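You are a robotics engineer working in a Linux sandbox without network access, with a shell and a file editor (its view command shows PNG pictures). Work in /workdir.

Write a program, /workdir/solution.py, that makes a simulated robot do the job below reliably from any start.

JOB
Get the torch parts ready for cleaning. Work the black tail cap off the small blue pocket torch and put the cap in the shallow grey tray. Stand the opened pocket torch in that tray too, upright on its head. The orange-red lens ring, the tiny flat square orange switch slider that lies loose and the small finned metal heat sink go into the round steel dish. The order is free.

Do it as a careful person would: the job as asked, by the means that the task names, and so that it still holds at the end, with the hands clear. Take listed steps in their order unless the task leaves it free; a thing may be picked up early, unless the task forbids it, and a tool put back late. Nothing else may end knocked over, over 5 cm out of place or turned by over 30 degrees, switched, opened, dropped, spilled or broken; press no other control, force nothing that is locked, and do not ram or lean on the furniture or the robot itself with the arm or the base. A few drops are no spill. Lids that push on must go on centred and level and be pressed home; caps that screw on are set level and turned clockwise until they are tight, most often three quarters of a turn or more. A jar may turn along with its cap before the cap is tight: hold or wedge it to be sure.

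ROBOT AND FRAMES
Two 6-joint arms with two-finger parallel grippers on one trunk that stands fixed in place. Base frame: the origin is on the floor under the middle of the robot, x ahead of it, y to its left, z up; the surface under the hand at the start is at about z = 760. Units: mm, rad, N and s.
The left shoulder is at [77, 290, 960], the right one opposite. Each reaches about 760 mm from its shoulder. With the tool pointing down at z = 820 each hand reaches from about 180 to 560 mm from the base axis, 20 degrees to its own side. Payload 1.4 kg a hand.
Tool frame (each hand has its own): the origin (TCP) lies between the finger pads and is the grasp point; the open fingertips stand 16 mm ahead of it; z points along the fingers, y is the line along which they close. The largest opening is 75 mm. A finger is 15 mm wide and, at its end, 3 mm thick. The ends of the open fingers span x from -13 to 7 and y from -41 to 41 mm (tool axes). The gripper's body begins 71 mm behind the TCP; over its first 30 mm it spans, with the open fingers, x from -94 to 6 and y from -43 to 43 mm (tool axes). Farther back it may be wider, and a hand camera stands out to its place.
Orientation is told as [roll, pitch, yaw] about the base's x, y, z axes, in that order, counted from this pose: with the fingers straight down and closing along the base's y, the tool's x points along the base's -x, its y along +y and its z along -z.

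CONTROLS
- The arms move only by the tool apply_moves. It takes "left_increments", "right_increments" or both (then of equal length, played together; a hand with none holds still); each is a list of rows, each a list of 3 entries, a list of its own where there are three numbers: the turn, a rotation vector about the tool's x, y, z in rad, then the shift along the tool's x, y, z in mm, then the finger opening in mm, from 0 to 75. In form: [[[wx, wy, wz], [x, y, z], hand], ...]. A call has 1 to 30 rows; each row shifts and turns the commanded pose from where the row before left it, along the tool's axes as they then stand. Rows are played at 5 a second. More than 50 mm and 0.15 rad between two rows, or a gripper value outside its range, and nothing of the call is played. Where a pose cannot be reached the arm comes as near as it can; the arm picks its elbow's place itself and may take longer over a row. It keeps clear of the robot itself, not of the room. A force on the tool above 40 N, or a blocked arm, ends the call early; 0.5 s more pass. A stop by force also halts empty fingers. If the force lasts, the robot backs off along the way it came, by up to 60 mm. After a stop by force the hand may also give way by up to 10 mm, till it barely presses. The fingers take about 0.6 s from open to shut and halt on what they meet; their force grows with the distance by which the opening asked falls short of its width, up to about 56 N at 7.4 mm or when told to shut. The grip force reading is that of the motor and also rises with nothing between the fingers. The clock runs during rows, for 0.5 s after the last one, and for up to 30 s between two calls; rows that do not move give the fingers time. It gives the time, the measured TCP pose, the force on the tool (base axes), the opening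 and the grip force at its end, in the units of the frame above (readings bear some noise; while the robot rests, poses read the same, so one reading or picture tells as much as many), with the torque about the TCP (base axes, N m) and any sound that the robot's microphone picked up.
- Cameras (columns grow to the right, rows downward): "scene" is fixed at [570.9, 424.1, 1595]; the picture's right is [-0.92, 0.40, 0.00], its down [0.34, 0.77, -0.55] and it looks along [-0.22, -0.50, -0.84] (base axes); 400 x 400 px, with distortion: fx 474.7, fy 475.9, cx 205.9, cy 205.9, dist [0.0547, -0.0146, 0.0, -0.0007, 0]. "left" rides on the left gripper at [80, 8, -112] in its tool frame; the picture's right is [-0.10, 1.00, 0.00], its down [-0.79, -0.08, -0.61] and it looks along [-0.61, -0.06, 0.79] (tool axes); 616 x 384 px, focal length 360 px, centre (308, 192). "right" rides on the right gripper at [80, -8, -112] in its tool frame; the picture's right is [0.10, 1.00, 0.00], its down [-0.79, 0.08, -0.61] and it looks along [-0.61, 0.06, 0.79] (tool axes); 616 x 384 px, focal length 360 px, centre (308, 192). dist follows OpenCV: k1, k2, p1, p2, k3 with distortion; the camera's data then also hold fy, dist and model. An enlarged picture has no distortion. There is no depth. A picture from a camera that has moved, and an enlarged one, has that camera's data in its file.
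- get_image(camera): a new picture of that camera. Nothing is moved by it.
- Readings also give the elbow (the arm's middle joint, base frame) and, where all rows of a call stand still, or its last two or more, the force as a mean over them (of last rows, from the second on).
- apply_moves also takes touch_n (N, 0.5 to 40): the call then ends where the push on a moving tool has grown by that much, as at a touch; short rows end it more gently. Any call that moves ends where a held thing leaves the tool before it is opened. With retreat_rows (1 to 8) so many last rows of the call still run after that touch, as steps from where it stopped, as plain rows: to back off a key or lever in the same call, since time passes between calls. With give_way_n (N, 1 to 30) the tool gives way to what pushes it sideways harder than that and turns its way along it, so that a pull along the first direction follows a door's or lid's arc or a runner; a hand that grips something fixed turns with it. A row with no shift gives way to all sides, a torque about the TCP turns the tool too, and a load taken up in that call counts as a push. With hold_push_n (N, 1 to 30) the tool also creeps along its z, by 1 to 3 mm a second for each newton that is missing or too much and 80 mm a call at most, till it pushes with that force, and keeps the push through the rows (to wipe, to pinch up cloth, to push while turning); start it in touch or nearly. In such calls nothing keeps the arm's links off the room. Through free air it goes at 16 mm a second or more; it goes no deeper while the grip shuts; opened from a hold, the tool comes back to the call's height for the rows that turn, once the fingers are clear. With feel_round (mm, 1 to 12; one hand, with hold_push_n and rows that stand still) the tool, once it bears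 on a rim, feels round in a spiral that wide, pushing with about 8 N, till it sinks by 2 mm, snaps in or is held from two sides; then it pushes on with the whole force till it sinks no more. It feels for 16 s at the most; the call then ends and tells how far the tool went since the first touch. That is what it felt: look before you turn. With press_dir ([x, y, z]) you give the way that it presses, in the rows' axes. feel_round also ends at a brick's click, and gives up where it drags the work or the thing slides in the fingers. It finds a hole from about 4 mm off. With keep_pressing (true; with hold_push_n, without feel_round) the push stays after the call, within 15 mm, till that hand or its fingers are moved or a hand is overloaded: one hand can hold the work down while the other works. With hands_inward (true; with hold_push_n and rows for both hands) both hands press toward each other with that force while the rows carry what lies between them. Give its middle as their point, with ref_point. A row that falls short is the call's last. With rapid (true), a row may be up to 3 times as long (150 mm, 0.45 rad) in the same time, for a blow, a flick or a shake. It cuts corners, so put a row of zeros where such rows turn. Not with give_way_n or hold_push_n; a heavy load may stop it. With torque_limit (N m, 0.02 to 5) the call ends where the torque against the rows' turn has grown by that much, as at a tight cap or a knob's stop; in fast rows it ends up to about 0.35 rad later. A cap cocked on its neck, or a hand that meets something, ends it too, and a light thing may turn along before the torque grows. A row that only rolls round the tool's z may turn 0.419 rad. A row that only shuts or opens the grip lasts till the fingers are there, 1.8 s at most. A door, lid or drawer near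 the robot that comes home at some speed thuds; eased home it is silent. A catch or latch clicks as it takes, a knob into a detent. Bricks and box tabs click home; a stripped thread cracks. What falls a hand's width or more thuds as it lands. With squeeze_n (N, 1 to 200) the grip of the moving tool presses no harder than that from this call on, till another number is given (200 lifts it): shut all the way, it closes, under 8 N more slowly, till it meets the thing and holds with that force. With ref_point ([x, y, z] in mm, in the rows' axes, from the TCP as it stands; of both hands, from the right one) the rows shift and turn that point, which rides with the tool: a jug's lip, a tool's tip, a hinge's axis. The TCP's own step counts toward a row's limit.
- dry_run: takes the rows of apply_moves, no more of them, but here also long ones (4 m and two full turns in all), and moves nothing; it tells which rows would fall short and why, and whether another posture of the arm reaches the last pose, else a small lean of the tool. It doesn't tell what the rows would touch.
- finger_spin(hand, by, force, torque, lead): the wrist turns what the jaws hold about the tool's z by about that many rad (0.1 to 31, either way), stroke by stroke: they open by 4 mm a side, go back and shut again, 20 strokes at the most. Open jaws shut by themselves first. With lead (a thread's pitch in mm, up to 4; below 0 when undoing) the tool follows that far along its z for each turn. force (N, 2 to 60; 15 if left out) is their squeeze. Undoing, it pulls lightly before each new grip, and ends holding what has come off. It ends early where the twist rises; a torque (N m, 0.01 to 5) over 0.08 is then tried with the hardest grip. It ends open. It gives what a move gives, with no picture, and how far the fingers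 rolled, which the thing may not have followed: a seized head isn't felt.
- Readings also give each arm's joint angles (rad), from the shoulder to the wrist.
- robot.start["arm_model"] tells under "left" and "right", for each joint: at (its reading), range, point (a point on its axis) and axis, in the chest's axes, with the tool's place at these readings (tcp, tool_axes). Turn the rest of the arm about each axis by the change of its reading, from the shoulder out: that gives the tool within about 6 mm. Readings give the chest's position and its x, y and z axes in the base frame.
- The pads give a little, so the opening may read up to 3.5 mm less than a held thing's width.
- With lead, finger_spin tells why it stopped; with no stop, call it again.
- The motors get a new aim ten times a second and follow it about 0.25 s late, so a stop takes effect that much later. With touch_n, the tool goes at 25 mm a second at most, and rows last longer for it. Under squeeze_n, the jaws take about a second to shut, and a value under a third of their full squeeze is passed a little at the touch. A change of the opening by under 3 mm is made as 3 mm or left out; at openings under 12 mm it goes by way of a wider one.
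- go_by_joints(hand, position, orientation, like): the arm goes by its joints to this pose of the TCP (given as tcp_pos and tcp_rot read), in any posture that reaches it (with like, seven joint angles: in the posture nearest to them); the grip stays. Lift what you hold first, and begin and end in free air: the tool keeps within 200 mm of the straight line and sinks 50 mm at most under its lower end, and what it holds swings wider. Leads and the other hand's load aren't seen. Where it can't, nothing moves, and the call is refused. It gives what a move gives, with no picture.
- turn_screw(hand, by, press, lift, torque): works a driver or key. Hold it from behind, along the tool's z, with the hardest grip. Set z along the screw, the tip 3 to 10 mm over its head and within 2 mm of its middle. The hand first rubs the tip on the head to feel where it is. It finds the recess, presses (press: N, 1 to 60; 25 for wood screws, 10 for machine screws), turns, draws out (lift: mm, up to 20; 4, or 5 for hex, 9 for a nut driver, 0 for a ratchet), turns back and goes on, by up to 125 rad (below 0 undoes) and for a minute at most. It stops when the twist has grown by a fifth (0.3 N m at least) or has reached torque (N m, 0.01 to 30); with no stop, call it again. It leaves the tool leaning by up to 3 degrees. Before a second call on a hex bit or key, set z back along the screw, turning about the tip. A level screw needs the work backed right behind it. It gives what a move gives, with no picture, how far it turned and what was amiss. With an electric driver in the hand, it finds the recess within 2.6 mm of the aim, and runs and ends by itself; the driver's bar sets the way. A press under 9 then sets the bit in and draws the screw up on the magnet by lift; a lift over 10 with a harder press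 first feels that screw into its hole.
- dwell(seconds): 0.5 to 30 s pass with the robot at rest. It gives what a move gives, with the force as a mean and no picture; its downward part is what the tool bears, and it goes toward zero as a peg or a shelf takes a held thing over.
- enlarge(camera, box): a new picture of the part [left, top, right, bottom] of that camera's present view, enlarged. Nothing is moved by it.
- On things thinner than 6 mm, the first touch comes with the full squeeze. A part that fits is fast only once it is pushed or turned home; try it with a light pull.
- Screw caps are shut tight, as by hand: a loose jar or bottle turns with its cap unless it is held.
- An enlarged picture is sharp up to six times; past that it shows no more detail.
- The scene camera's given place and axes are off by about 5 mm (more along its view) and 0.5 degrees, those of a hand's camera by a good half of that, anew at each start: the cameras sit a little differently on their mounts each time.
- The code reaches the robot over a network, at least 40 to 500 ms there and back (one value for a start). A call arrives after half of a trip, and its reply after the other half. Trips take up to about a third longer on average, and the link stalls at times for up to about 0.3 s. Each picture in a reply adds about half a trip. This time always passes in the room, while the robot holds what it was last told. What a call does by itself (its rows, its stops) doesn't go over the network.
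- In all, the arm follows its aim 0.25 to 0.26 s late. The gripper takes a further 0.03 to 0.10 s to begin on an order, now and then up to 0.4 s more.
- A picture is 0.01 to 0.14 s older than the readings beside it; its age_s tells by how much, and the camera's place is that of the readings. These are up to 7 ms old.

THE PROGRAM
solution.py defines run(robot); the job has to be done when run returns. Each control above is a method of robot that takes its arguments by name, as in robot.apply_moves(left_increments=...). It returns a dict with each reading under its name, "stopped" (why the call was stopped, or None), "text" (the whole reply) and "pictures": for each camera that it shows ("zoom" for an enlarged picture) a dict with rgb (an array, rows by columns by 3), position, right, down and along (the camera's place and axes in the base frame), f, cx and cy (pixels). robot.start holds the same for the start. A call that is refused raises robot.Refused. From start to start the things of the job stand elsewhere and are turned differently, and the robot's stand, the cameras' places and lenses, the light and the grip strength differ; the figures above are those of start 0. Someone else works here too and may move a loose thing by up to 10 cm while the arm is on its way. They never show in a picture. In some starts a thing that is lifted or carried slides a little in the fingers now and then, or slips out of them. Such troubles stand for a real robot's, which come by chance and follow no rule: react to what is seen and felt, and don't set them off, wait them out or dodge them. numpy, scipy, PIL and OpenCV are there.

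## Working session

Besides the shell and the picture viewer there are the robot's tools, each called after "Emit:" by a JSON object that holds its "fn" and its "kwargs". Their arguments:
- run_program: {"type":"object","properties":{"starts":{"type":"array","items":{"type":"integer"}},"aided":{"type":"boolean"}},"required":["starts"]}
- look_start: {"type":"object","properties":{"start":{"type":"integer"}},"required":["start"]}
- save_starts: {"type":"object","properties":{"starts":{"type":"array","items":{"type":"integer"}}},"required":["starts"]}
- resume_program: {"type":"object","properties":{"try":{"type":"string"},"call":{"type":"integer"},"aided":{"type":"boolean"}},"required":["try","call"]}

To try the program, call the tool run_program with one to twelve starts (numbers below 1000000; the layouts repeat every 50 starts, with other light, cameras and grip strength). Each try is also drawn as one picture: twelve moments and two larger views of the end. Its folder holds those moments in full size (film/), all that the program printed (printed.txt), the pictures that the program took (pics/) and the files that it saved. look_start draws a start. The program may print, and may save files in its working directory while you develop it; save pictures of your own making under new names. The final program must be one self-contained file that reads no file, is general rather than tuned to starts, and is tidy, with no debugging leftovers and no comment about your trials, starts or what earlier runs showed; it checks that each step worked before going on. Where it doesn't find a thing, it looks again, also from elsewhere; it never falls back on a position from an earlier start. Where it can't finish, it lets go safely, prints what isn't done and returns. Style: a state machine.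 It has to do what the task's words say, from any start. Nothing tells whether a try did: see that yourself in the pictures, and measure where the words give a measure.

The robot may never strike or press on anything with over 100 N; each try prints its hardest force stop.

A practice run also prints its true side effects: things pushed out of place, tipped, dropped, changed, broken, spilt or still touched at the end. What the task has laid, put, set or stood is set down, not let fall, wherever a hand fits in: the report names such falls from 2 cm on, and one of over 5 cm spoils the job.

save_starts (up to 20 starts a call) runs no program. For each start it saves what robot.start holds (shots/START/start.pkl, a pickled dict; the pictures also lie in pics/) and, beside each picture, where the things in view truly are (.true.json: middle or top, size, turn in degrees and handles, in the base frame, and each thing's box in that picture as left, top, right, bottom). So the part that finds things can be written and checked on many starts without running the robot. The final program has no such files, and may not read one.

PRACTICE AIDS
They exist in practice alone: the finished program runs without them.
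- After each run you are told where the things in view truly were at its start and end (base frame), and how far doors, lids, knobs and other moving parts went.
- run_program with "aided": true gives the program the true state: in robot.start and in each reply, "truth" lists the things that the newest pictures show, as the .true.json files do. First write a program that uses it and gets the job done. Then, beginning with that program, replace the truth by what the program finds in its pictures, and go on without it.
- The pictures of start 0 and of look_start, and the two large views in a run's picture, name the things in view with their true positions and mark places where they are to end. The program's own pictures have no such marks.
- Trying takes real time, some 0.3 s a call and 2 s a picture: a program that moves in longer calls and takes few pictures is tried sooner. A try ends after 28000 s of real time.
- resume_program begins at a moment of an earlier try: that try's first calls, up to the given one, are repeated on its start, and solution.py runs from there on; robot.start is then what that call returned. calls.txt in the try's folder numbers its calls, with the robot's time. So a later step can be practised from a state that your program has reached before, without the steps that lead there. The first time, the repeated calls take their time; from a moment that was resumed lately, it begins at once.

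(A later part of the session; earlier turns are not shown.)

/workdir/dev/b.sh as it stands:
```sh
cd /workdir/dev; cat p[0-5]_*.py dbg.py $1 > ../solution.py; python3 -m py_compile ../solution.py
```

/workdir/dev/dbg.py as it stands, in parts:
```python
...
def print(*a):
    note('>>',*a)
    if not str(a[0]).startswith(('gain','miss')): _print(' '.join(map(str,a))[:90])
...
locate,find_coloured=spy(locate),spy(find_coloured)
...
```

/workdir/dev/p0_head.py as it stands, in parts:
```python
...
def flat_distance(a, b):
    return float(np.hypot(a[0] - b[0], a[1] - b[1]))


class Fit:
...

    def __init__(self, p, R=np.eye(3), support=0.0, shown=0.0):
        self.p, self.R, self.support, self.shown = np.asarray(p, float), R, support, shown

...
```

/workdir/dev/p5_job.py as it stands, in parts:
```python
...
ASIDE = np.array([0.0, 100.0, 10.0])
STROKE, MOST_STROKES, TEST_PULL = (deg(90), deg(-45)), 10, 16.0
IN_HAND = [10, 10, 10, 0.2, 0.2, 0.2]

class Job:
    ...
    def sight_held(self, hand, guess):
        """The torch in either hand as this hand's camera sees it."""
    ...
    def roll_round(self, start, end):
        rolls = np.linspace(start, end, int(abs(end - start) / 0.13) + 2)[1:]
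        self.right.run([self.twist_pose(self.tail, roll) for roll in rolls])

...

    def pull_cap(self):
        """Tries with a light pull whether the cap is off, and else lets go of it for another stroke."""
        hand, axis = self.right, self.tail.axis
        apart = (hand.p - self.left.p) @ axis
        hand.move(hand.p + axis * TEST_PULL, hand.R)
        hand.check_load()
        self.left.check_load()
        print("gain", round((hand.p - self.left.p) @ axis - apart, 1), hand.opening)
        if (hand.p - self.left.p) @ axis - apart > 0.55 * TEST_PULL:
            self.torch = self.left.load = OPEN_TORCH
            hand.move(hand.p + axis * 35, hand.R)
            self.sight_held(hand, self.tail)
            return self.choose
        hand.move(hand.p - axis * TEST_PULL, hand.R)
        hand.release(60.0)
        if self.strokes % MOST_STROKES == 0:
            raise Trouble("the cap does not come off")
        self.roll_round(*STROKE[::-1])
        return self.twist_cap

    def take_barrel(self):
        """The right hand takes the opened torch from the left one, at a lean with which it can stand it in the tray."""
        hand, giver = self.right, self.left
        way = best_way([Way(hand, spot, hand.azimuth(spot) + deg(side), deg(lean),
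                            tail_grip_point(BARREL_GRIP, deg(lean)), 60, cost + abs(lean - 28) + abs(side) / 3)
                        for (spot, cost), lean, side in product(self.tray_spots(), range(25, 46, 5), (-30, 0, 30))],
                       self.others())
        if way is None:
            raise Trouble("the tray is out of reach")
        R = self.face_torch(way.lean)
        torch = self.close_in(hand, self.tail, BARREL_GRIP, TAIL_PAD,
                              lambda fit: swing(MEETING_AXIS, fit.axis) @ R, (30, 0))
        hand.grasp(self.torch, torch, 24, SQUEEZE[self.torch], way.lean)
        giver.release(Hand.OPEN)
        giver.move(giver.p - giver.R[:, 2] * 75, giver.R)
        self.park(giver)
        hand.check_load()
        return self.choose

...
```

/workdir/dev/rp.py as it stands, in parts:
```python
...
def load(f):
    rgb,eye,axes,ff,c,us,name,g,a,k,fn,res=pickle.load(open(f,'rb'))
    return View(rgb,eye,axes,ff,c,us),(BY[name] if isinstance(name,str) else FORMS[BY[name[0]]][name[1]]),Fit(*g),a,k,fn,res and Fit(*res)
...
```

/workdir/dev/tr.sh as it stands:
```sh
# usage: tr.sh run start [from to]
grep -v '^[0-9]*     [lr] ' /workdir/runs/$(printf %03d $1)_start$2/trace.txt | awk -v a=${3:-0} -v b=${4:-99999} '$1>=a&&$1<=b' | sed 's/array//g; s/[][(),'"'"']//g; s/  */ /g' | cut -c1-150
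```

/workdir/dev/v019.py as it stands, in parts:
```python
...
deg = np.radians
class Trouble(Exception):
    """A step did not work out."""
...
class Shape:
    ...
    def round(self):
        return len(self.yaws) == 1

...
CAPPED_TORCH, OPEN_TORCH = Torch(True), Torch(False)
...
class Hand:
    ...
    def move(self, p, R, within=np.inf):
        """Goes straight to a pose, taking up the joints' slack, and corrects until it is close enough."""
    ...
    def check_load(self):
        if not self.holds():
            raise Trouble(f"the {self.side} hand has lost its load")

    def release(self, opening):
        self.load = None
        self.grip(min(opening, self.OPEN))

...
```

Emit:
{"fn": "run_program", "kwargs": {"starts": [27,28,29,2,3,11], "aided": true}}

```text
start 27: the program ran to its end; ended at 728 s after 439 calls; force stops 0; side effects: none; picture: runs/021_start27/film.png
truly, at the start (base frame, mm): pocket torch middle [597.0, -47.0, 798.0], turned 143.0 degrees; parts tray top [460.0, -212.0, 764.0], turned -54.0 degrees; lens ring middle [479.0, -24.0, 765.0], turned -142.0 degrees; steel dish middle [616.0, 207.0, 781.0], turned 85.0 degrees; switch cap middle [509.0, 193.0, 761.0], turned -101.0 degrees; used heat sink middle [507.0, 230.0, 766.0], turned 84.0 degrees; parts tray middle [460.0, -212.0, 772.0], turned -54.0 degrees; torch tail cap middle [597.0, -47.0, 844.0], turned 143.0 degrees
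truly, at the end (base frame, mm): pocket torch middle [480.0, -237.0, 802.0], turned 126.0 degrees; parts tray top [459.0, -207.0, 764.0], turned -54.0 degrees; lens ring middle [627.0, 204.0, 775.0], turned -121.0 degrees; steel dish middle [623.0, 205.0, 781.0], turned 87.0 degrees; switch cap middle [637.0, 202.0, 768.0], turned -102.0 degrees; used heat sink middle [507.0, 230.0, 766.0], turned 84.0 degrees; pocket torch switch middle [492.0, -228.0, 806.0], slid to -0.0 (shut 0.0, open 6.0); torch tail cap middle [423.0, -170.0, 772.0], turned 136.0 degrees; parts tray middle [459.0, -207.0, 772.0], turned -54.0 degrees
truly, parts that move: pocket torch switch slides from 0 (shut) to 6 (open) mm: -0 at the start, -0 to -0 on the way, -0 at the end; red clip jaw turns from 0 (shut) to 14 (open) degrees: -0 at the start, -0 to -0 on the way, -0 at the end; volume knob turns from 0 (shut) to 270 (open) degrees: 70 at the start, 70 to 70 on the way, 70 at the end; bass knob turns from -135 (shut) to 135 (open) degrees: -0 at the start, -0 to -0 on the way, -0 at the end; treble knob turns from -135 (shut) to 135 (open) degrees: 50 at the start, 50 to 50 on the way, 50 at the end; cell tester sliding contact slides from 0 (shut) to 12 (open) mm: 0 at the start, 0 to 0 on the way, 0 at the end
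search: the heat sink is not to be seen

start 28: the program ran to its end; ended at 674 s after 443 calls; force stops 0; side effects: none; picture: runs/021_start28/film.png
truly, at the start (base frame, mm): pocket torch middle [350.0, -132.0, 798.0], turned 131.0 degrees; parts tray top [449.0, -312.0, 764.0], turned -129.0 degrees; lens ring middle [409.0, -12.0, 765.0], turned -16.0 degrees; steel dish middle [519.0, 26.0, 781.0], turned -108.0 degrees; switch cap middle [390.0, 139.0, 761.0], turned -45.0 degrees; used heat sink middle [497.0, 210.0, 766.0], turned 164.0 degrees; torch tail cap middle [350.0, -132.0, 844.0], turned 131.0 degrees; pocket torch switch middle [361.0, -122.0, 802.0], slid to -0.0 (shut 0.0, open 6.0); parts tray middle [449.0, -312.0, 772.0], turned -129.0 degrees; treble knob middle [649.0, 52.0, 771.0], turned to 50.0 degrees (shut -135.0, open 135.0); bass knob middle [654.0, 33.0, 771.0], turned to -0.0 degrees (shut -135.0, open 135.0); volume knob middle [658.0, 14.0, 771.0], turned to 70.0 degrees (shut 0.0, open 270.0)
truly, at the end (base frame, mm): pocket torch middle [487.0, -280.0, 802.0], turned 104.0 degrees; parts tray top [449.0, -312.0, 764.0], turned -129.0 degrees; lens ring middle [520.0, 20.0, 775.0], turned 16.0 degrees; steel dish middle [521.0, 19.0, 781.0], turned -104.0 degrees; switch cap middle [523.0, 15.0, 768.0], turned -26.0 degrees; used heat sink middle [497.0, 210.0, 766.0], turned 164.0 degrees; torch tail cap middle [428.0, -349.0, 772.0], turned 91.0 degrees; parts tray middle [449.0, -312.0, 772.0], turned -129.0 degrees; pocket torch switch middle [501.0, -277.0, 806.0], slid to -0.0 (shut 0.0, open 6.0); sponge middle [470.0, 600.0, 776.0]; stylus middle [620.0, -401.0, 764.0], turned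 75.0 degrees
truly, parts that move: pocket torch switch slides from 0 (shut) to 6 (open) mm: -0 at the start, -0 to -0 on the way, -0 at the end; treble knob turns from -135 (shut) to 135 (open) degrees: 50 at the start, 50 to 50 on the way, 50 at the end; bass knob turns from -135 (shut) to 135 (open) degrees: -0 at the start, -0 to -0 on the way, -0 at the end; volume knob turns from 0 (shut) to 270 (open) degrees: 70 at the start, 70 to 70 on the way, 70 at the end; red clip jaw turns from 0 (shut) to 14 (open) degrees: -0 at the start, -0 to -0 on the way, -0 at the end; cell tester sliding contact slides from 0 (shut) to 12 (open) mm: 0 at the start, 0 to 0 on the way, 0 at the end
search: the heat sink is not to be seen

start 29: the program ran to its end; ended at 681 s after 407 calls; force stops 0; side effects: none; picture: runs/021_start29/film.png
truly, at the start (base frame, mm): pocket torch middle [564.0, -58.0, 798.0], turned -88.0 degrees; parts tray top [488.0, -260.0, 764.0], turned 145.0 degrees; lens ring middle [448.0, -96.0, 765.0], turned 5.0 degrees; steel dish middle [622.0, 77.0, 781.0], turned 56.0 degrees; switch cap middle [383.0, 190.0, 761.0], turned 38.0 degrees; used heat sink middle [629.0, 227.0, 766.0], turned 99.0 degrees; parts tray middle [488.0, -260.0, 772.0], turned 145.0 degrees; torch tail cap middle [564.0, -58.0, 844.0], turned -88.0 degrees; pocket torch switch middle [549.0, -59.0, 802.0], slid to -0.0 (shut 0.0, open 6.0)
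truly, at the end (base frame, mm): pocket torch middle [528.0, -281.0, 802.0], turned -108.0 degrees; parts tray top [487.0, -255.0, 764.0], turned 145.0 degrees; lens ring middle [620.0, 81.0, 775.0], turned 12.0 degrees; steel dish middle [621.0, 81.0, 781.0], turned 51.0 degrees; switch cap middle [633.0, 79.0, 768.0], turned -27.0 degrees; used heat sink middle [629.0, 227.0, 766.0], turned 99.0 degrees; torch tail cap middle [456.0, -232.0, 772.0], turned -106.0 degrees; pocket torch switch middle [514.0, -277.0, 806.0], slid to -0.0 (shut 0.0, open 6.0); parts tray middle [487.0, -255.0, 772.0], turned 145.0 degrees; sponge middle [520.0, 600.0, 776.0]
truly, parts that move: pocket torch switch slides from 0 (shut) to 6 (open) mm: -0 at the start, -0 to -0 on the way, -0 at the end; volume knob turns from 0 (shut) to 270 (open) degrees: 70 at the start, 70 to 70 on the way, 70 at the end; bass knob turns from -135 (shut) to 135 (open) degrees: -0 at the start, -0 to -0 on the way, -0 at the end; treble knob turns from -135 (shut) to 135 (open) degrees: 50 at the start, 50 to 50 on the way, 50 at the end; red clip jaw turns from 0 (shut) to 14 (open) degrees: -0 at the start, -0 to -0 on the way, -0 at the end; cell tester sliding contact slides from 0 (shut) to 12 (open) mm: 0 at the start, 0 to 0 on the way, 0 at the end; phone power button slides from 0 (shut) to 0 (open) mm: -0 at the start, -0 to -0 on the way, -0 at the end
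search: the heat sink is not to be seen

start 2: the program ran to its end; ended at 422 s after 276 calls; force stops 0; side effects: none; picture: runs/021_start2/film.png
truly, at the start (base frame, mm): pocket torch middle [450.0, -34.0, 798.0], turned 69.0 degrees; parts tray top [600.0, -181.0, 764.0], turned -1.0 degrees; lens ring middle [489.0, 58.0, 765.0], turned 93.0 degrees; steel dish middle [586.0, 115.0, 781.0], turned 77.0 degrees; switch cap middle [395.0, 120.0, 761.0], turned -30.0 degrees; used heat sink middle [532.0, 348.0, 766.0], turned -25.0 degrees; torch tail cap middle [450.0, -34.0, 844.0], turned 69.0 degrees; parts tray middle [600.0, -181.0, 772.0], turned -1.0 degrees
truly, at the end (base frame, mm): pocket torch middle [618.0, -197.0, 802.0], turned 42.0 degrees; parts tray top [600.0, -181.0, 764.0], turned -1.0 degrees; lens ring middle [594.0, 118.0, 775.0], turned 50.0 degrees; steel dish middle [593.0, 116.0, 781.0], turned 73.0 degrees; switch cap middle [598.0, 116.0, 768.0], turned -27.0 degrees; used heat sink middle [532.0, 348.0, 766.0], turned -25.0 degrees; sponge middle [520.0, 650.0, 776.0]; torch tail cap middle [551.0, -180.0, 772.0], turned 48.0 degrees
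truly, parts that move: pocket torch switch slides from 0 (shut) to 6 (open) mm: -0 at the start, -0 to -0 on the way, -0 at the end; volume knob turns from 0 (shut) to 270 (open) degrees: 70 at the start, 70 to 70 on the way, 70 at the end; bass knob turns from -135 (shut) to 135 (open) degrees: -0 at the start, -0 to -0 on the way, -0 at the end; treble knob turns from -135 (shut) to 135 (open) degrees: 50 at the start, 50 to 50 on the way, 50 at the end; red clip jaw turns from 0 (shut) to 14 (open) degrees: -0 at the start, -0 to -0 on the way, -0 at the end

start 3: the program ran to its end; ended at 700 s after 400 calls; force stops 0; side effects: none; picture: runs/021_start3/film.png
truly, at the start (base frame, mm): pocket torch middle [573.0, -16.0, 798.0], turned -39.0 degrees; parts tray top [471.0, -279.0, 764.0], turned 6.0 degrees; lens ring middle [393.0, 28.0, 765.0], turned -116.0 degrees; steel dish middle [564.0, 214.0, 781.0], turned 59.0 degrees; switch cap middle [340.0, 83.0, 761.0], turned 104.0 degrees; used heat sink middle [390.0, 224.0, 766.0], turned -146.0 degrees; torch tail cap middle [573.0, -16.0, 844.0], turned -39.0 degrees; pocket torch switch middle [563.0, -28.0, 802.0], slid to -0.0 (shut 0.0, open 6.0); parts tray middle [471.0, -279.0, 772.0], turned 6.0 degrees
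truly, at the end (base frame, mm): pocket torch middle [520.0, -275.0, 802.0], turned -66.0 degrees; parts tray top [471.0, -281.0, 764.0], turned 6.0 degrees; lens ring middle [571.0, 215.0, 776.0], turned -86.0 degrees; steel dish middle [568.0, 216.0, 781.0], turned 56.0 degrees; switch cap middle [575.0, 218.0, 768.0], turned 172.0 degrees; used heat sink middle [390.0, 224.0, 766.0], turned -146.0 degrees; torch tail cap middle [425.0, -287.0, 772.0], turned -65.0 degrees; parts tray middle [471.0, -281.0, 772.0], turned 6.0 degrees; pocket torch switch middle [506.0, -281.0, 806.0], slid to -0.0 (shut 0.0, open 6.0); block battery middle [605.0, -479.0, 768.0], turned 82.0 degrees
truly, parts that move: pocket torch switch slides from 0 (shut) to 6 (open) mm: -0 at the start, -0 to -0 on the way, -0 at the end; red clip jaw turns from 0 (shut) to 14 (open) degrees: -0 at the start, -0 to -0 on the way, -0 at the end; volume knob turns from 0 (shut) to 270 (open) degrees: 70 at the start, 70 to 70 on the way, 70 at the end; bass knob turns from -135 (shut) to 135 (open) degrees: -0 at the start, -0 to -0 on the way, -0 at the end; treble knob turns from -135 (shut) to 135 (open) degrees: 50 at the start, 50 to 50 on the way, 50 at the end; cell tester sliding contact slides from 0 (shut) to 12 (open) mm: 0 at the start, 0 to 0 on the way, 0 at the end; phone power button slides from 0 (shut) to 0 (open) mm: -0 at the start, -0 to -0 on the way, -0 at the end
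search: the heat sink is not to be seen

start 11: the program ran to its end; ended at 805 s after 405 calls; force stops 0; side effects: none; picture: runs/021_start11/film.png
truly, at the start (base frame, mm): pocket torch middle [564.0, -82.0, 798.0], turned 92.0 degrees; parts tray top [530.0, -244.0, 764.0], turned 108.0 degrees; lens ring middle [468.0, 157.0, 765.0], turned 79.0 degrees; steel dish middle [655.0, 157.0, 781.0], turned -52.0 degrees; switch cap middle [512.0, 185.0, 761.0], turned 71.0 degrees; used heat sink middle [517.0, 304.0, 766.0], turned 176.0 degrees; torch tail cap middle [564.0, -82.0, 844.0], turned 92.0 degrees; parts tray middle [530.0, -244.0, 772.0], turned 108.0 degrees
truly, at the end (base frame, mm): pocket torch middle [517.0, -194.0, 802.0], turned 81.0 degrees; parts tray top [530.0, -244.0, 764.0], turned 108.0 degrees; lens ring middle [661.0, 149.0, 775.0], turned 94.0 degrees; steel dish middle [661.0, 150.0, 781.0], turned -50.0 degrees; switch cap middle [670.0, 141.0, 768.0], turned -20.0 degrees; used heat sink middle [517.0, 304.0, 766.0], turned 176.0 degrees; torch tail cap middle [541.0, -282.0, 772.0], turned 68.0 degrees; parts tray middle [530.0, -244.0, 772.0], turned 108.0 degrees
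truly, parts that move: pocket torch switch slides from 0 (shut) to 6 (open) mm: -0 at the start, -0 to -0 on the way, -0 at the end; volume knob turns from 0 (shut) to 270 (open) degrees: 70 at the start, 70 to 70 on the way, 70 at the end; bass knob turns from -135 (shut) to 135 (open) degrees: -0 at the start, -0 to -0 on the way, -0 at the end; treble knob turns from -135 (shut) to 135 (open) degrees: 50 at the start, 50 to 50 on the way, 50 at the end; red clip jaw turns from 0 (shut) to 14 (open) degrees: -0 at the start, -0 to -0 on the way, -0 at the end; cell tester sliding contact slides from 0 (shut) to 12 (open) mm: 0 at the start, 0 to 0 on the way, 0 at the end
search: the heat sink is not to be seen
```

```bash
cd /workdir/dev; sed -i 's/support=0.0, shown=0.0):/support=0.0, shown=1.0):/' p0_head.py; cat > t_sh.py <<'EOF'
from rp import *
for f in sorted(glob.glob('/workdir/runs/0[12][019]_start*/dbg/*.pkl')):
    n=os.path.basename(f)
    if not any(k in n for k in('sink.','slider.','cap.')): continue
    if '/010' in f or '/011' in f: continue
    v,sh,g,a,k,fn,res=load(f)
    if fn!='locate' or k.get('known') or res is None: continue
    if int(n[:3])>40 and 'cap' not in n: continue
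    fit=locate(v,sh,g,*a,**k)
    if fit and fit.support>0.62: print(f.split('/')[3],n,round(fit.support,2),round(fit.shown,2),round(flat_distance(fit.p,g.p)),end=' | ')
EOF
python3 t_sh.py; for s in 27 28 29 2 3 11; do echo; echo $s; grep -h '>>' ../runs/021_start$s/trace.txt | grep -v 'miss\|heat sink is not' | cut -c1-80 | tr '\n' ';'; done
```

```text
019_start15 014_sink.pkl 0.76 1.0 4 | 019_start15 015_slider.pkl 0.7 1.0 1 | 019_start15 133_cap.pkl 0.86 1.0 0 | 019_start15 153_cap.pkl 0.86 1.0 0 | 019_start15 199_cap.pkl 0.86 1.0 0 | 019_start15 255_cap.pkl 0.86 1.0 0 | 019_start15 300_cap.pkl 0.86 1.0 0 | 019_start19 012_sink.pkl 0.86 1.0 1 | 019_start19 013_slider.pkl 0.73 1.0 1 | 019_start19 131_cap.pkl 0.94 1.0 2 | 019_start19 168_cap.pkl 0.94 1.0 2 | 019_start19 213_cap.pkl 0.94 1.0 2 | 019_start19 259_cap.pkl 0.93 1.0 2 | 019_start21 019_sink.pkl 0.75 1.0 6 | 019_start21 020_slider.pkl 0.93 1.0 0 | 019_start21 135_cap.pkl 0.94 1.0 0 | 019_start21 180_cap.pkl 0.93 1.0 0 | 019_start21 234_cap.pkl 0.94 1.0 0 | 019_start21 282_cap.pkl 0.95 1.0 0 | 019_start22 013_sink.pkl 0.72 1.0 4 | 019_start22 014_slider.pkl 0.86 1.0 1 | 019_start22 133_cap.pkl 0.94 1.0 0 | 019_start22 180_cap.pkl 0.93 1.0 0 | 019_start22 231_cap.pkl 0.94 1.0 0 | 019_start22 279_cap.pkl 0.94 1.0 0 | 019_start23 015_sink.pkl 0.83 1.0 1 | 019_start23 016_slider.pkl 0.78 1.0 0 | 019_start23 132_cap.pkl 0.89 1.0 1 | 019_start23 172_cap.pkl 0.89 1.0 1 | 019_start23 218_cap.pkl 0.89 1.0 1 | 019_start23 263_cap.pkl 0.89 1.0 1 | 019_start24 015_sink.pkl 0.8 1.0 1 | 019_start24 016_slider.pkl 0.89 1.0 1 | 019_start24 138_cap.pkl 0.95 1.0 1 | 019_start24 181_cap.pkl 0.95 1.0 1 | 019_start24 227_cap.pkl 0.95 1.0 1 | 019_start24 273_cap.pkl 0.95 1.0 1 | 019_start25 012_sink.pkl 0.73 1.0 9 | 019_start25 014_slider.pkl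 0.83 1.0 1 | 019_start25 120_cap.pkl 0.93 1.0 2 | 019_start25 160_cap.pkl 0.92 1.0 2 | 019_start25 205_cap.pkl 0.93 1.0 2 | 019_start25 249_cap.pkl 0.93 1.0 2 | 019_start26 012_sink.pkl 0.78 1.0 5 | 019_start26 013_slider.pkl 0.74 1.0 1 | 019_start26 118_cap.pkl 0.95 1.0 7 | 019_start26 157_cap.pkl 0.95 1.0 6 | 019_start26 209_cap.pkl 0.95 1.0 7 | 019_start26 253_cap.pkl 0.95 1.0 6 | 020_start21 019_sink.pkl 0.75 1.0 6 | 020_start21 020_slider.pkl 0.93 1.0 0 | 020_start22 013_sink.pkl 0.72 1.0 4 | 020_start22 014_slider.pkl 0.86 1.0 1 | 020_start22 130_cap.pkl 0.94 1.0 0 | 020_start22 165_cap.pkl 0.94 1.0 0 | 020_start22 203_cap.pkl 0.94 1.0 0 | 020_start22 261_cap.pkl 0.93 1.0 0 | 020_start22 313_cap.pkl 0.94 1.0 0 | 020_start22 364_cap.pkl 0.94 1.0 0 | 020_start22 432_cap.pkl 0.94 1.0 0 | 020_start22 483_cap.pkl 0.94 1.0 0 | 020_start23 015_sink.pkl 0.83 1.0 1 | 020_start23 016_slider.pkl 0.78 1.0 0 | 020_start23 087_cap.pkl 0.67 1.0 10 | 020_start23 1237_cap.pkl 0.91 1.0 1 | 020_start24 015_sink.pkl 0.8 1.0 1 | 020_start24 016_slider.pkl 0.89 1.0 1 | 020_start24 038_sink.pkl 0.8 1.0 1 | 020_start24 039_slider.pkl 0.88 1.0 1 | 020_start24 141_cap.pkl 0.91 1.0 2 | 020_start24 183_cap.pkl 0.91 1.0 2 | 020_start24 225_cap.pkl 0.91 1.0 2 | 020_start24 263_cap.pkl 0.91 1.0 2 | 020_start24 336_cap.pkl 0.91 1.0 2 | 020_start25 012_sink.pkl 0.73 1.0 10 | 020_start25 014_slider.pkl 0.82 1.0 0 | 020_start25 126_cap.pkl 0.96 1.0 2 | 020_start25 166_cap.pkl 0.94 1.0 2 | 020_start25 191_cap.pkl 0.96 1.0 2 | 020_start25 239_cap.pkl 0.95 1.0 2 | 020_start25 277_cap.pkl 0.96 1.0 2 | 020_start25 330_cap.pkl 0.96 1.0 2 | 020_start25 380_cap.pkl 0.96 1.0 2 | 020_start25 465_cap.pkl 0.91 1.0 1 | 020_start25 530_cap.pkl 0.92 1.0 1 | 020_start26 012_sink.pkl 0.78 1.0 5 | 020_start26 013_slider.pkl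 0.74 1.0 1 | 020_start26 123_cap.pkl 0.95 1.0 8 | 020_start26 165_cap.pkl 0.95 1.0 7 | 020_start26 218_cap.pkl 0.94 1.0 7 | 020_start26 251_cap.pkl 0.95 1.0 7 | 020_start26 322_cap.pkl 0.94 1.0 7 | 021_start11 013_sink.pkl 0.78 1.0 10 | 021_start11 018_slider.pkl 0.76 1.0 0 | 021_start11 029_sink.pkl 0.78 1.0 10 | 021_start11 156_cap.pkl 0.86 1.0 1 | 021_start11 215_cap.pkl 0.85 1.0 1 | 021_start11 314_cap.pkl 0.86 1.0 1 | 021_start11 373_cap.pkl 0.86 1.0 1 | 021_start2 017_sink.pkl 0.82 1.0 8 | 021_start2 018_slider.pkl 0.93 1.0 0 | 021_start2 033_sink.pkl 0.82 1.0 8 | 021_start2 148_cap.pkl 0.87 1.0 4 | 021_start2 208_cap.pkl 0.87 1.0 4 | 021_start2 272_cap.pkl 0.87 1.0 4 | 021_start27 015_sink.pkl 0.8 1.0 2 | 021_start27 021_slider.pkl 0.85 1.0 0 | 021_start27 034_sink.pkl 0.8 1.0 9 | 021_start27 160_cap.pkl 0.88 1.0 2 | 021_start27 226_cap.pkl 0.87 1.0 2 | 021_start27 332_cap.pkl 0.87 1.0 2 | 021_start27 402_cap.pkl 0.87 1.0 2 | 021_start28 015_sink.pkl 0.82 1.0 8 | 021_start28 022_slider.pkl 0.82 1.0 1 | 021_start28 035_sink.pkl 0.81 1.0 8 | 021_start28 164_cap.pkl 0.95 1.0 1 | 021_start28 233_cap.pkl 0.95 1.0 1 | 021_start28 339_cap.pkl 0.95 1.0 1 | 021_start28 406_cap.pkl 0.94 1.0 0 | 021_start29 016_sink.pkl 0.68 1.0 14 | 021_start29 018_slider.pkl 0.89 1.0 0 | 021_start29 032_sink.pkl 0.68 1.0 14 | 021_start29 147_cap.pkl 0.94 1.0 0 | 021_start29 211_cap.pkl 0.95 1.0 0 | 021_start29 313_cap.pkl 0.95 1.0 0 | 021_start29 377_cap.pkl 0.94 1.0 0 | 021_start3 014_sink.pkl 0.77 1.0 5 | 021_start3 018_slider.pkl 0.78 1.0 0 | 021_start3 030_sink.pkl 0.73 1.0 5 | 021_start3 146_cap.pkl 0.93 1.0 1 | 021_start3 204_cap.pkl 0.93 1.0 1 | 021_start3 304_cap.pkl 0.93 1.0 1 | 021_start3 366_cap.pkl 0.93 1.0 1 | 
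27
81 >> gain 2.0 24.0;90 >> gain 1.8 24.0;101 >> gain 14.9 23.8;
28
81 >> gain 1.6 24.0;92 >> gain 1.5 24.0;103 >> gain 9.6 24.0;
29
68 >> gain 2.5 23.8;79 >> gain 3.2 23.8;89 >> gain 10.7 23.8;
2
70 >> gain 1.8 23.8;81 >> gain 0.8 23.8;91 >> gain 17.3 23.8;
3
65 >> gain 3.3 23.8;75 >> gain 2.7 23.8;90 >> gain 11.7 23.8;
11
78 >> gain 2.5 23.9;90 >> gain 1.4 23.8;100 >> gain 16.1 23.8;
```

```bash
cd /workdir/runs; grep -h '>> gain' 01[4-9]_*/trace.txt 02*/trace.txt | awk '{print $4}' | sort -n | tr '\n' ' '; echo; sed -n '/== pull_cap/,/== put/p' 021_start28/trace.txt | tail -32 | cut -c1-170
```

```text
0.7 0.8 0.9 1.1 1.1 1.2 1.2 1.2 1.2 1.3 1.4 1.4 1.4 1.4 1.4 1.5 1.5 1.5 1.5 1.5 1.5 1.5 1.6 1.6 1.6 1.6 1.7 1.7 1.7 1.7 1.8 1.8 1.8 1.8 1.8 1.9 1.9 1.9 2.0 2.0 2.0 2.0 2.0 2.0 2.0 2.0 2.0 2.1 2.2 2.2 2.2 2.2 2.2 2.3 2.3 2.3 2.3 2.4 2.4 2.4 2.4 2.4 2.4 2.4 2.4 2.5 2.5 2.5 2.5 2.5 2.5 2.5 2.5 2.5 2.5 2.5 2.6 2.6 2.7 2.7 2.8 2.9 2.9 2.9 3.0 3.1 3.2 3.3 5.4 9.6 9.6 10.4 10.4 10.7 11.0 11.6 11.7 11.7 12.5 13.2 13.3 13.4 14.0 14.0 14.0 14.1 14.4 14.4 14.5 14.6 14.9 15.2 15.4 15.4 15.5 15.6 15.7 15.7 15.7 15.9 16.1 16.1 16.2 16.3 16.6 16.8 17.0 17.3 17.8 21.1 21.2 22.1 22.2 
81 >> gain 1.6 24.0
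82     r 2 [471.3 -82.6 921.8] F [-8.3, -3.9, 0.7] op 24.0 39.8 108.1  
83     r 2 [473.3 -84.8 920.8] F [-3.9, -0.8, 2.0] op 60.0 0.0 109.3  
84     r 19 [475.2 -86.4 916.2] F [3.6, 0.0, 0.0] op 60.0 0.0 113.7  
84 == twist_cap pocket torch
85  see torch (array([502.1, -32.2, 845.7]), 'd', array([ 0.7, -1.2, -0.4]), array([-17.4, -33.1]), 19, 0.69)
86     r 2 [465.9 -87.3 909. ] F [3.1, 0.9, -0.3] op 60.0 0.0 115.0  
87     r 2 [473.6 -86.3 921.4] F [-1.9, -0.6, -1.8] op 60.0 0.2 116.1  
88     r 2 [472.4 -86.8 917. ] F [2.3, 1.8, 1.3] op 60.0 0.0 117.1  
89  see torch (array([501.9, -32.2, 845.8]), 'd', array([-0.2,  0.1,  0. ]), array([-17.4, -33.1]), 19, 0.69)
90     r 2 [472.4 -86.9 916.8] F [1.1, 1.3, 1.2] op 24.0 40.2 119.6  
91     r 19 [470.9 -82.2 916.5] F [2.5, 2.8, 0.5] op 24.0 39.6 124.0  
91 == pull_cap pocket torch
92     r 2 [466.4 -88.3 922.4] F [5.7, 5.3, -0.2] op 24.0 39.9 125.0  
92 >> gain 1.5 24.0
93     r 2 [472.9 -82.1 918.9] F [-8.9, -1.9, 1.0] op 24.0 39.6 126.0  
94     r 2 [475.  -84.9 911.3] F [-2.7, -0.3, 0.5] op 60.0 0.1 127.4  
95     r 19 [474.2 -88.9 917.3] F [4.8, 1.7, 1.6] op 60.0 0.0 131.9  
95 == twist_cap pocket torch
96  see torch (array([502.4, -30.2, 843.8]), 'd', array([ 0.4,  2. , -1.9]), array([-16.8, -33.9]), 19, 0.68)
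97     r 2 [470.9 -86.  915.5] F [-2.0, -0.9, 0.2] op 60.0 0.0 133.2  
98     r 2 [476.  -85.4 919.2] F [-4.2, 0.1, -0.3] op 60.0 0.1 134.2  
99     r 2 [474.3 -85.4 914.5] F [-4.3, -0.9, 0.9] op 60.0 0.0 135.2  
100  see torch (array([501.8, -29.5, 843. ]), 'd', array([-0.5,  0.7, -0.8]), array([-16.8, -33.8]), 19, 0.68)
101     r 2 [473.7 -86.2 913. ] F [-2.3, 0.6, 1.4] op 24.0 40.0 137.7  
102     r 19 [471.4 -80.8 913. ] F [4.6, 1.5, 2.5] op 24.0 39.6 142.2  
102 == pull_cap pocket torch
103     r 2 [468.4 -95.1 917.4] F [5.0, 1.7, -0.9] op 24.0 40.6 143.2  
103 >> gain 9.6 24.0
104     r 3 [ 458.5 -119.2  942.5] F [4.0, 0.9, -0.4] op 24.0 39.9 144.4  
105  see torch (array([499.1, -25. , 844.9]), 'd', array([-2.7,  4.5,  1.9]), array([-17. , -33.9]), 19, 0.64)
105 == put tail cap
```

```bash
cd /workdir/dev; python3 - <<'EOF'
def sub(f,a,b):
    s=open(f).read(); assert s.count(a)==1,(f,a,s.count(a)); open(f,'w').write(s.replace(a,b))
s=open('p5_job.py').read()
a=s.index('    def pull_cap'); b=s.index('    def take_barrel')
s=s[:a]+'''    def pull_cap(self):
        """Tries with a light pull whether the cap is off, and else lets go of it for another stroke."""
        hand, axis = self.right, self.tail.axis
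        apart, pulled = (hand.p - self.left.p) @ axis, 0.0
        for distance, least_gap in TEST_PULLS:
            hand.move(hand.p + axis * distance, hand.R)
            pulled += distance
            hand.check_load()
            self.left.check_load()
            print("gain", round((hand.p - self.left.p) @ axis - apart, 1), pulled, hand.opening)
            if (hand.p - self.left.p) @ axis - apart < least_gap:
                break
        else:
            self.torch = self.left.load = OPEN_TORCH
            self.sight_held(hand, self.tail)
            return self.choose
        hand.move(hand.p - axis * pulled, hand.R)
        hand.release(60.0)
        if self.strokes % MOST_STROKES == 0:
            raise Trouble("the cap does not come off")
        self.roll_round(*STROKE[::-1])
        return self.twist_cap

'''+s[b:]
open('p5_job.py','w').write(s)
sub('p5_job.py','''STROKE, MOST_STROKES, TEST_PULL = (deg(90), deg(-45)), 10, 16.0
''','''STROKE, MOST_STROKES = (deg(90), deg(-45)), 10
TEST_PULLS = [(16.0, 4.5), (14.0, 14.0), (22.0, 24.0)]  # each pull, and how far a free cap has followed by then
''')
EOF
sh b.sh
```

```text
(no output)
```

Emit:
{"fn": "run_program", "kwargs": {"starts": [27,28,29,2,3,11], "aided": true}}

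```text
start 27: the program ran to its end; ended at 382 s after 283 calls; force stops 0; side effects: none; picture: runs/022_start27/film.png
truly, at the start (base frame, mm): pocket torch middle [597.0, -47.0, 798.0], turned 143.0 degrees; parts tray top [460.0, -212.0, 764.0], turned -54.0 degrees; lens ring middle [479.0, -24.0, 765.0], turned -142.0 degrees; steel dish middle [616.0, 207.0, 781.0], turned 85.0 degrees; switch cap middle [509.0, 193.0, 761.0], turned -101.0 degrees; used heat sink middle [507.0, 230.0, 766.0], turned 84.0 degrees; parts tray middle [460.0, -212.0, 772.0], turned -54.0 degrees; torch tail cap middle [597.0, -47.0, 844.0], turned 143.0 degrees
truly, at the end (base frame, mm): pocket torch middle [479.0, -234.0, 802.0], turned 124.0 degrees; parts tray top [459.0, -205.0, 764.0], turned -54.0 degrees; lens ring middle [614.0, 211.0, 784.0], turned -116.0 degrees; steel dish middle [621.0, 207.0, 781.0], turned 86.0 degrees; switch cap middle [640.0, 204.0, 768.0], turned -11.0 degrees; used heat sink middle [631.0, 209.0, 776.0], turned 77.0 degrees; torch tail cap middle [422.0, -169.0, 772.0], turned 135.0 degrees; parts tray middle [459.0, -205.0, 772.0], turned -54.0 degrees
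truly, parts that move: red clip jaw turns from 0 (shut) to 14 (open) degrees: -0 at the start, -0 to -0 on the way, -0 at the end; volume knob turns from 0 (shut) to 270 (open) degrees: 70 at the start, 70 to 70 on the way, 70 at the end; bass knob turns from -135 (shut) to 135 (open) degrees: -0 at the start, -0 to -0 on the way, -0 at the end; treble knob turns from -135 (shut) to 135 (open) degrees: 50 at the start, 50 to 50 on the way, 50 at the end; pocket torch switch slides from 0 (shut) to 6 (open) mm: -0 at the start, -0 to -0 on the way, -0 at the end; cell tester sliding contact slides from 0 (shut) to 12 (open) mm: 0 at the start, 0 to 0 on the way, 0 at the end

start 28: the program ran to its end; ended at 343 s after 286 calls; force stops 0; side effects: none; picture: runs/022_start28/film.png
truly, at the start (base frame, mm): pocket torch middle [350.0, -132.0, 798.0], turned 131.0 degrees; parts tray top [449.0, -312.0, 764.0], turned -129.0 degrees; lens ring middle [409.0, -12.0, 765.0], turned -16.0 degrees; steel dish middle [519.0, 26.0, 781.0], turned -108.0 degrees; switch cap middle [390.0, 139.0, 761.0], turned -45.0 degrees; used heat sink middle [497.0, 210.0, 766.0], turned 164.0 degrees; torch tail cap middle [350.0, -132.0, 844.0], turned 131.0 degrees; pocket torch switch middle [361.0, -122.0, 802.0], slid to -0.0 (shut 0.0, open 6.0); parts tray middle [449.0, -312.0, 772.0], turned -129.0 degrees; treble knob middle [649.0, 52.0, 771.0], turned to 50.0 degrees (shut -135.0, open 135.0); bass knob middle [654.0, 33.0, 771.0], turned to -0.0 degrees (shut -135.0, open 135.0); volume knob middle [658.0, 14.0, 771.0], turned to 70.0 degrees (shut 0.0, open 270.0)
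truly, at the end (base frame, mm): pocket torch middle [486.0, -278.0, 802.0], turned 104.0 degrees; parts tray top [449.0, -312.0, 764.0], turned -129.0 degrees; lens ring middle [518.0, 19.0, 788.0], turned -13.0 degrees; steel dish middle [519.0, 26.0, 781.0], turned -108.0 degrees; switch cap middle [529.0, 15.0, 768.0], turned -29.0 degrees; used heat sink middle [516.0, 19.0, 775.0], turned 152.0 degrees; torch tail cap middle [429.0, -349.0, 772.0], turned 94.0 degrees; parts tray middle [449.0, -312.0, 772.0], turned -129.0 degrees; pocket torch switch middle [501.0, -275.0, 806.0], slid to -0.0 (shut 0.0, open 6.0); sponge middle [470.0, 600.0, 776.0]; stylus middle [620.0, -401.0, 764.0], turned 75.0 degrees
truly, parts that move: pocket torch switch slides from 0 (shut) to 6 (open) mm: -0 at the start, -0 to -0 on the way, -0 at the end; treble knob turns from -135 (shut) to 135 (open) degrees: 50 at the start, 50 to 50 on the way, 50 at the end; bass knob turns from -135 (shut) to 135 (open) degrees: -0 at the start, -0 to -0 on the way, -0 at the end; volume knob turns from 0 (shut) to 270 (open) degrees: 70 at the start, 70 to 70 on the way, 70 at the end; red clip jaw turns from 0 (shut) to 14 (open) degrees: -0 at the start, -0 to -0 on the way, -0 at the end; cell tester sliding contact slides from 0 (shut) to 12 (open) mm: 0 at the start, 0 to 0 on the way, 0 at the end; phone power button slides from 0 (shut) to 0 (open) mm: -0 at the start, -0 to -0 on the way, -0 at the end; phone volume down button slides from 0 (shut) to 0 (open) mm: -0 at the start, -0 to -0 on the way, -0 at the end

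start 29: the program ran to its end; ended at 401 s after 299 calls; force stops 0; side effects: none; picture: runs/022_start29/film.png
truly, at the start (base frame, mm): pocket torch middle [564.0, -58.0, 798.0], turned -88.0 degrees; parts tray top [488.0, -260.0, 764.0], turned 145.0 degrees; lens ring middle [448.0, -96.0, 765.0], turned 5.0 degrees; steel dish middle [622.0, 77.0, 781.0], turned 56.0 degrees; switch cap middle [383.0, 190.0, 761.0], turned 38.0 degrees; used heat sink middle [629.0, 227.0, 766.0], turned 99.0 degrees; parts tray middle [488.0, -260.0, 772.0], turned 145.0 degrees; torch tail cap middle [564.0, -58.0, 844.0], turned -88.0 degrees; pocket torch switch middle [549.0, -59.0, 802.0], slid to -0.0 (shut 0.0, open 6.0)
truly, at the end (base frame, mm): pocket torch middle [520.0, -282.0, 802.0], turned -109.0 degrees; parts tray top [487.0, -256.0, 764.0], turned 145.0 degrees; lens ring middle [622.0, 82.0, 784.0], turned 31.0 degrees; steel dish middle [625.0, 78.0, 781.0], turned 59.0 degrees; switch cap middle [643.0, 71.0, 768.0], turned -20.0 degrees; used heat sink middle [636.0, 78.0, 776.0], turned 71.0 degrees; torch tail cap middle [456.0, -233.0, 772.0], turned -110.0 degrees; pocket torch switch middle [506.0, -277.0, 806.0], slid to -0.0 (shut 0.0, open 6.0); parts tray middle [487.0, -256.0, 772.0], turned 145.0 degrees; sponge middle [520.0, 600.0, 776.0]
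truly, parts that move: pocket torch switch slides from 0 (shut) to 6 (open) mm: -0 at the start, -0 to -0 on the way, -0 at the end; volume knob turns from 0 (shut) to 270 (open) degrees: 70 at the start, 70 to 70 on the way, 70 at the end; bass knob turns from -135 (shut) to 135 (open) degrees: -0 at the start, -0 to -0 on the way, -0 at the end; treble knob turns from -135 (shut) to 135 (open) degrees: 50 at the start, 50 to 50 on the way, 50 at the end; red clip jaw turns from 0 (shut) to 14 (open) degrees: -0 at the start, -0 to -0 on the way, -0 at the end; cell tester sliding contact slides from 0 (shut) to 12 (open) mm: 0 at the start, 0 to 0 on the way, 0 at the end; phone power button slides from 0 (shut) to 0 (open) mm: -0 at the start, -0 to -0 on the way, -0 at the end

start 2: the program ran to its end; ended at 405 s after 265 calls; force stops 0; side effects: none; picture: runs/022_start2/film.png
truly, at the start (base frame, mm): pocket torch middle [450.0, -34.0, 798.0], turned 69.0 degrees; parts tray top [600.0, -181.0, 764.0], turned -1.0 degrees; lens ring middle [489.0, 58.0, 765.0], turned 93.0 degrees; steel dish middle [586.0, 115.0, 781.0], turned 77.0 degrees; switch cap middle [395.0, 120.0, 761.0], turned -30.0 degrees; used heat sink middle [532.0, 348.0, 766.0], turned -25.0 degrees; torch tail cap middle [450.0, -34.0, 844.0], turned 69.0 degrees; parts tray middle [600.0, -181.0, 772.0], turned -1.0 degrees
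truly, at the end (base frame, mm): pocket torch middle [617.0, -178.0, 802.0], turned 45.0 degrees; parts tray top [600.0, -181.0, 764.0], turned -1.0 degrees; lens ring middle [592.0, 113.0, 775.0], turned 90.0 degrees; steel dish middle [591.0, 114.0, 781.0], turned 77.0 degrees; switch cap middle [597.0, 113.0, 768.0], turned -22.0 degrees; used heat sink middle [532.0, 348.0, 766.0], turned -25.0 degrees; sponge middle [520.0, 650.0, 776.0]; torch tail cap middle [552.0, -180.0, 772.0], turned 46.0 degrees
truly, parts that move: pocket torch switch slides from 0 (shut) to 6 (open) mm: -0 at the start, -0 to -0 on the way, -0 at the end; volume knob turns from 0 (shut) to 270 (open) degrees: 70 at the start, 70 to 70 on the way, 70 at the end; bass knob turns from -135 (shut) to 135 (open) degrees: -0 at the start, -0 to -0 on the way, -0 at the end; treble knob turns from -135 (shut) to 135 (open) degrees: 50 at the start, 50 to 50 on the way, 50 at the end; red clip jaw turns from 0 (shut) to 14 (open) degrees: -0 at the start, -0 to -0 on the way, -0 at the end

start 3: the program ran to its end; ended at 365 s after 259 calls; force stops 0; side effects: none; picture: runs/022_start3/film.png
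truly, at the start (base frame, mm): pocket torch middle [573.0, -16.0, 798.0], turned -39.0 degrees; parts tray top [471.0, -279.0, 764.0], turned 6.0 degrees; lens ring middle [393.0, 28.0, 765.0], turned -116.0 degrees; steel dish middle [564.0, 214.0, 781.0], turned 59.0 degrees; switch cap middle [340.0, 83.0, 761.0], turned 104.0 degrees; used heat sink middle [390.0, 224.0, 766.0], turned -146.0 degrees; torch tail cap middle [573.0, -16.0, 844.0], turned -39.0 degrees; pocket torch switch middle [563.0, -28.0, 802.0], slid to -0.0 (shut 0.0, open 6.0); parts tray middle [471.0, -279.0, 772.0], turned 6.0 degrees
truly, at the end (base frame, mm): pocket torch middle [518.0, -273.0, 802.0], turned -66.0 degrees; parts tray top [471.0, -279.0, 764.0], turned 6.0 degrees; lens ring middle [564.0, 214.0, 788.0], turned -85.0 degrees; steel dish middle [565.0, 214.0, 781.0], turned 59.0 degrees; switch cap middle [576.0, 215.0, 768.0], turned 172.0 degrees; used heat sink middle [564.0, 214.0, 775.0], turned 173.0 degrees; torch tail cap middle [428.0, -284.0, 772.0], turned -70.0 degrees; parts tray middle [471.0, -279.0, 772.0], turned 6.0 degrees; pocket torch switch middle [504.0, -279.0, 806.0], slid to -0.0 (shut 0.0, open 6.0); block battery middle [605.0, -479.0, 768.0], turned 82.0 degrees
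truly, parts that move: pocket torch switch slides from 0 (shut) to 6 (open) mm: -0 at the start, -0 to -0 on the way, -0 at the end; red clip jaw turns from 0 (shut) to 14 (open) degrees: -0 at the start, -0 to -0 on the way, -0 at the end; volume knob turns from 0 (shut) to 270 (open) degrees: 70 at the start, 70 to 70 on the way, 70 at the end; bass knob turns from -135 (shut) to 135 (open) degrees: -0 at the start, -0 to -0 on the way, -0 at the end; treble knob turns from -135 (shut) to 135 (open) degrees: 50 at the start, 50 to 50 on the way, 50 at the end; cell tester sliding contact slides from 0 (shut) to 12 (open) mm: 0 at the start, 0 to 0 on the way, 0 at the end

start 11: the program ran to its end; ended at 427 s after 265 calls; force stops 0; side effects: none; picture: runs/022_start11/film.png
truly, at the start (base frame, mm): pocket torch middle [564.0, -82.0, 798.0], turned 92.0 degrees; parts tray top [530.0, -244.0, 764.0], turned 108.0 degrees; lens ring middle [468.0, 157.0, 765.0], turned 79.0 degrees; steel dish middle [655.0, 157.0, 781.0], turned -52.0 degrees; switch cap middle [512.0, 185.0, 761.0], turned 71.0 degrees; used heat sink middle [517.0, 304.0, 766.0], turned 176.0 degrees; torch tail cap middle [564.0, -82.0, 844.0], turned 92.0 degrees; parts tray middle [530.0, -244.0, 772.0], turned 108.0 degrees
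truly, at the end (base frame, mm): pocket torch middle [549.0, -282.0, 802.0], turned 69.0 degrees; parts tray top [530.0, -244.0, 764.0], turned 108.0 degrees; lens ring middle [665.0, 141.0, 785.0], turned 87.0 degrees; steel dish middle [659.0, 150.0, 781.0], turned -50.0 degrees; switch cap middle [676.0, 143.0, 768.0], turned -8.0 degrees; used heat sink middle [656.0, 143.0, 773.0], turned 172.0 degrees; pocket torch switch middle [564.0, -287.0, 806.0], slid to -0.0 (shut 0.0, open 6.0); parts tray middle [530.0, -244.0, 772.0], turned 108.0 degrees; torch tail cap middle [513.0, -195.0, 772.0], turned 81.0 degrees
truly, parts that move: volume knob turns from 0 (shut) to 270 (open) degrees: 70 at the start, 70 to 70 on the way, 70 at the end; bass knob turns from -135 (shut) to 135 (open) degrees: -0 at the start, -0 to -0 on the way, -0 at the end; treble knob turns from -135 (shut) to 135 (open) degrees: 50 at the start, 50 to 50 on the way, 50 at the end; red clip jaw turns from 0 (shut) to 14 (open) degrees: -0 at the start, -0 to -0 on the way, -0 at the end; pocket torch switch slides from 0 (shut) to 6 (open) mm: -0 at the start, -0 to -0 on the way, -0 at the end; cell tester sliding contact slides from 0 (shut) to 12 (open) mm: 0 at the start, 0 to 0 on the way, 0 at the end
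```

```bash
cd /workdir/dev; sh tr.sh 22 2 0 25 | head -30; sh tr.sh 22 2 0 999 | grep -i 'sink\|==' | cut -c1-110 | tail -50; ls ../runs/022_start2/dbg | grep sink | head -20
```

```text
0 == prepare pocket torch
2 == survey pocket torch
11 see tray 592.6 -176.8 760. d 87.6 -136.8 0. 0. 0. 0 0.73
11 see dish 574.6 119.6 760. d 69.6 159.6 0. 0. 0. 0 0.79
11 see torch 440.4 -29.9 759.8 d -64.6 10.1 -0.2 0.1 -0. 0 0.83
11 see ring 477.8 62.8 760. d -27.2 102.8 -0. -0. 0. -2 0.82
12 see sink None
12 see sink1 None
12 see sink2 None
12 see sink3 None
13 see sink None
13 see sink1 None
13 see sink2 None
13 see sink3 None
14 see sink None
14 see sink1 None
14 see sink2 None
14 see sink3 None
15 see sink None
15 see sink1 None
15 see sink2 692.4 98. 760. d 5.4 -15. 0. 0. 0. -172 0.44
15 see sink3 None
16 see sink None
16 see sink1 None
16 see sink2 None
16 see sink3 None
17 see sink 519.3 351.9 760. d 3.3 6.9 0. 0. 0. 156 0.82
18 see slider 383.3 124. 759.9 d 0.3 0. -0.1 -0.1 0.1 -32 0.93
18 == take pocket torch
18 way right 440.4 -29.9 759.8 az 35 0 lean 30 op 75 gap 52 24 0
195 see sink2 None
195 see sink3 None
196 see sink None
196 see sink1 None
196 see sink2 None
196 see sink3 None
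197 see sink None
197 see sink1 None
197 see sink2 None
197 see sink3 None
198 see sink None
198 see sink1 None
198 see sink2 None
198 see sink3 None
210 see sink None
210 see sink1 None
210 see sink2 None
210 see sink3 None
211 see sink None
211 see sink1 None
211 see sink2 None
211 see sink3 None
212 see sink None
212 see sink1 None
212 see sink2 None
212 see sink3 None
213 see sink None
213 see sink1 None
213 see sink2 None
213 see sink3 None
214 see sink None
214 see sink1 None
214 see sink2 None
214 see sink3 None
215 see sink None
215 see sink1 None
215 see sink2 None
215 see sink3 None
215 == search heat sink
218 indish the heat sink True
218 == take lens ring
231 == put lens ring
247 == survey lens ring
256 see sink None
257 see sink None
258 see sink None
259 see sink None
260 see sink None
261 see sink None
263 == finish lens ring
012_sink.jpg
012_sink.pkl
012_sink1.jpg
012_sink1.pkl
012_sink2.jpg
012_sink2.pkl
012_sink3.jpg
012_sink3.pkl
013_sink.jpg
013_sink.pkl
013_sink1.jpg
013_sink1.pkl
013_sink2.jpg
013_sink2.pkl
013_sink3.jpg
013_sink3.pkl
014_sink.jpg
014_sink.pkl
014_sink1.jpg
014_sink1.pkl
```

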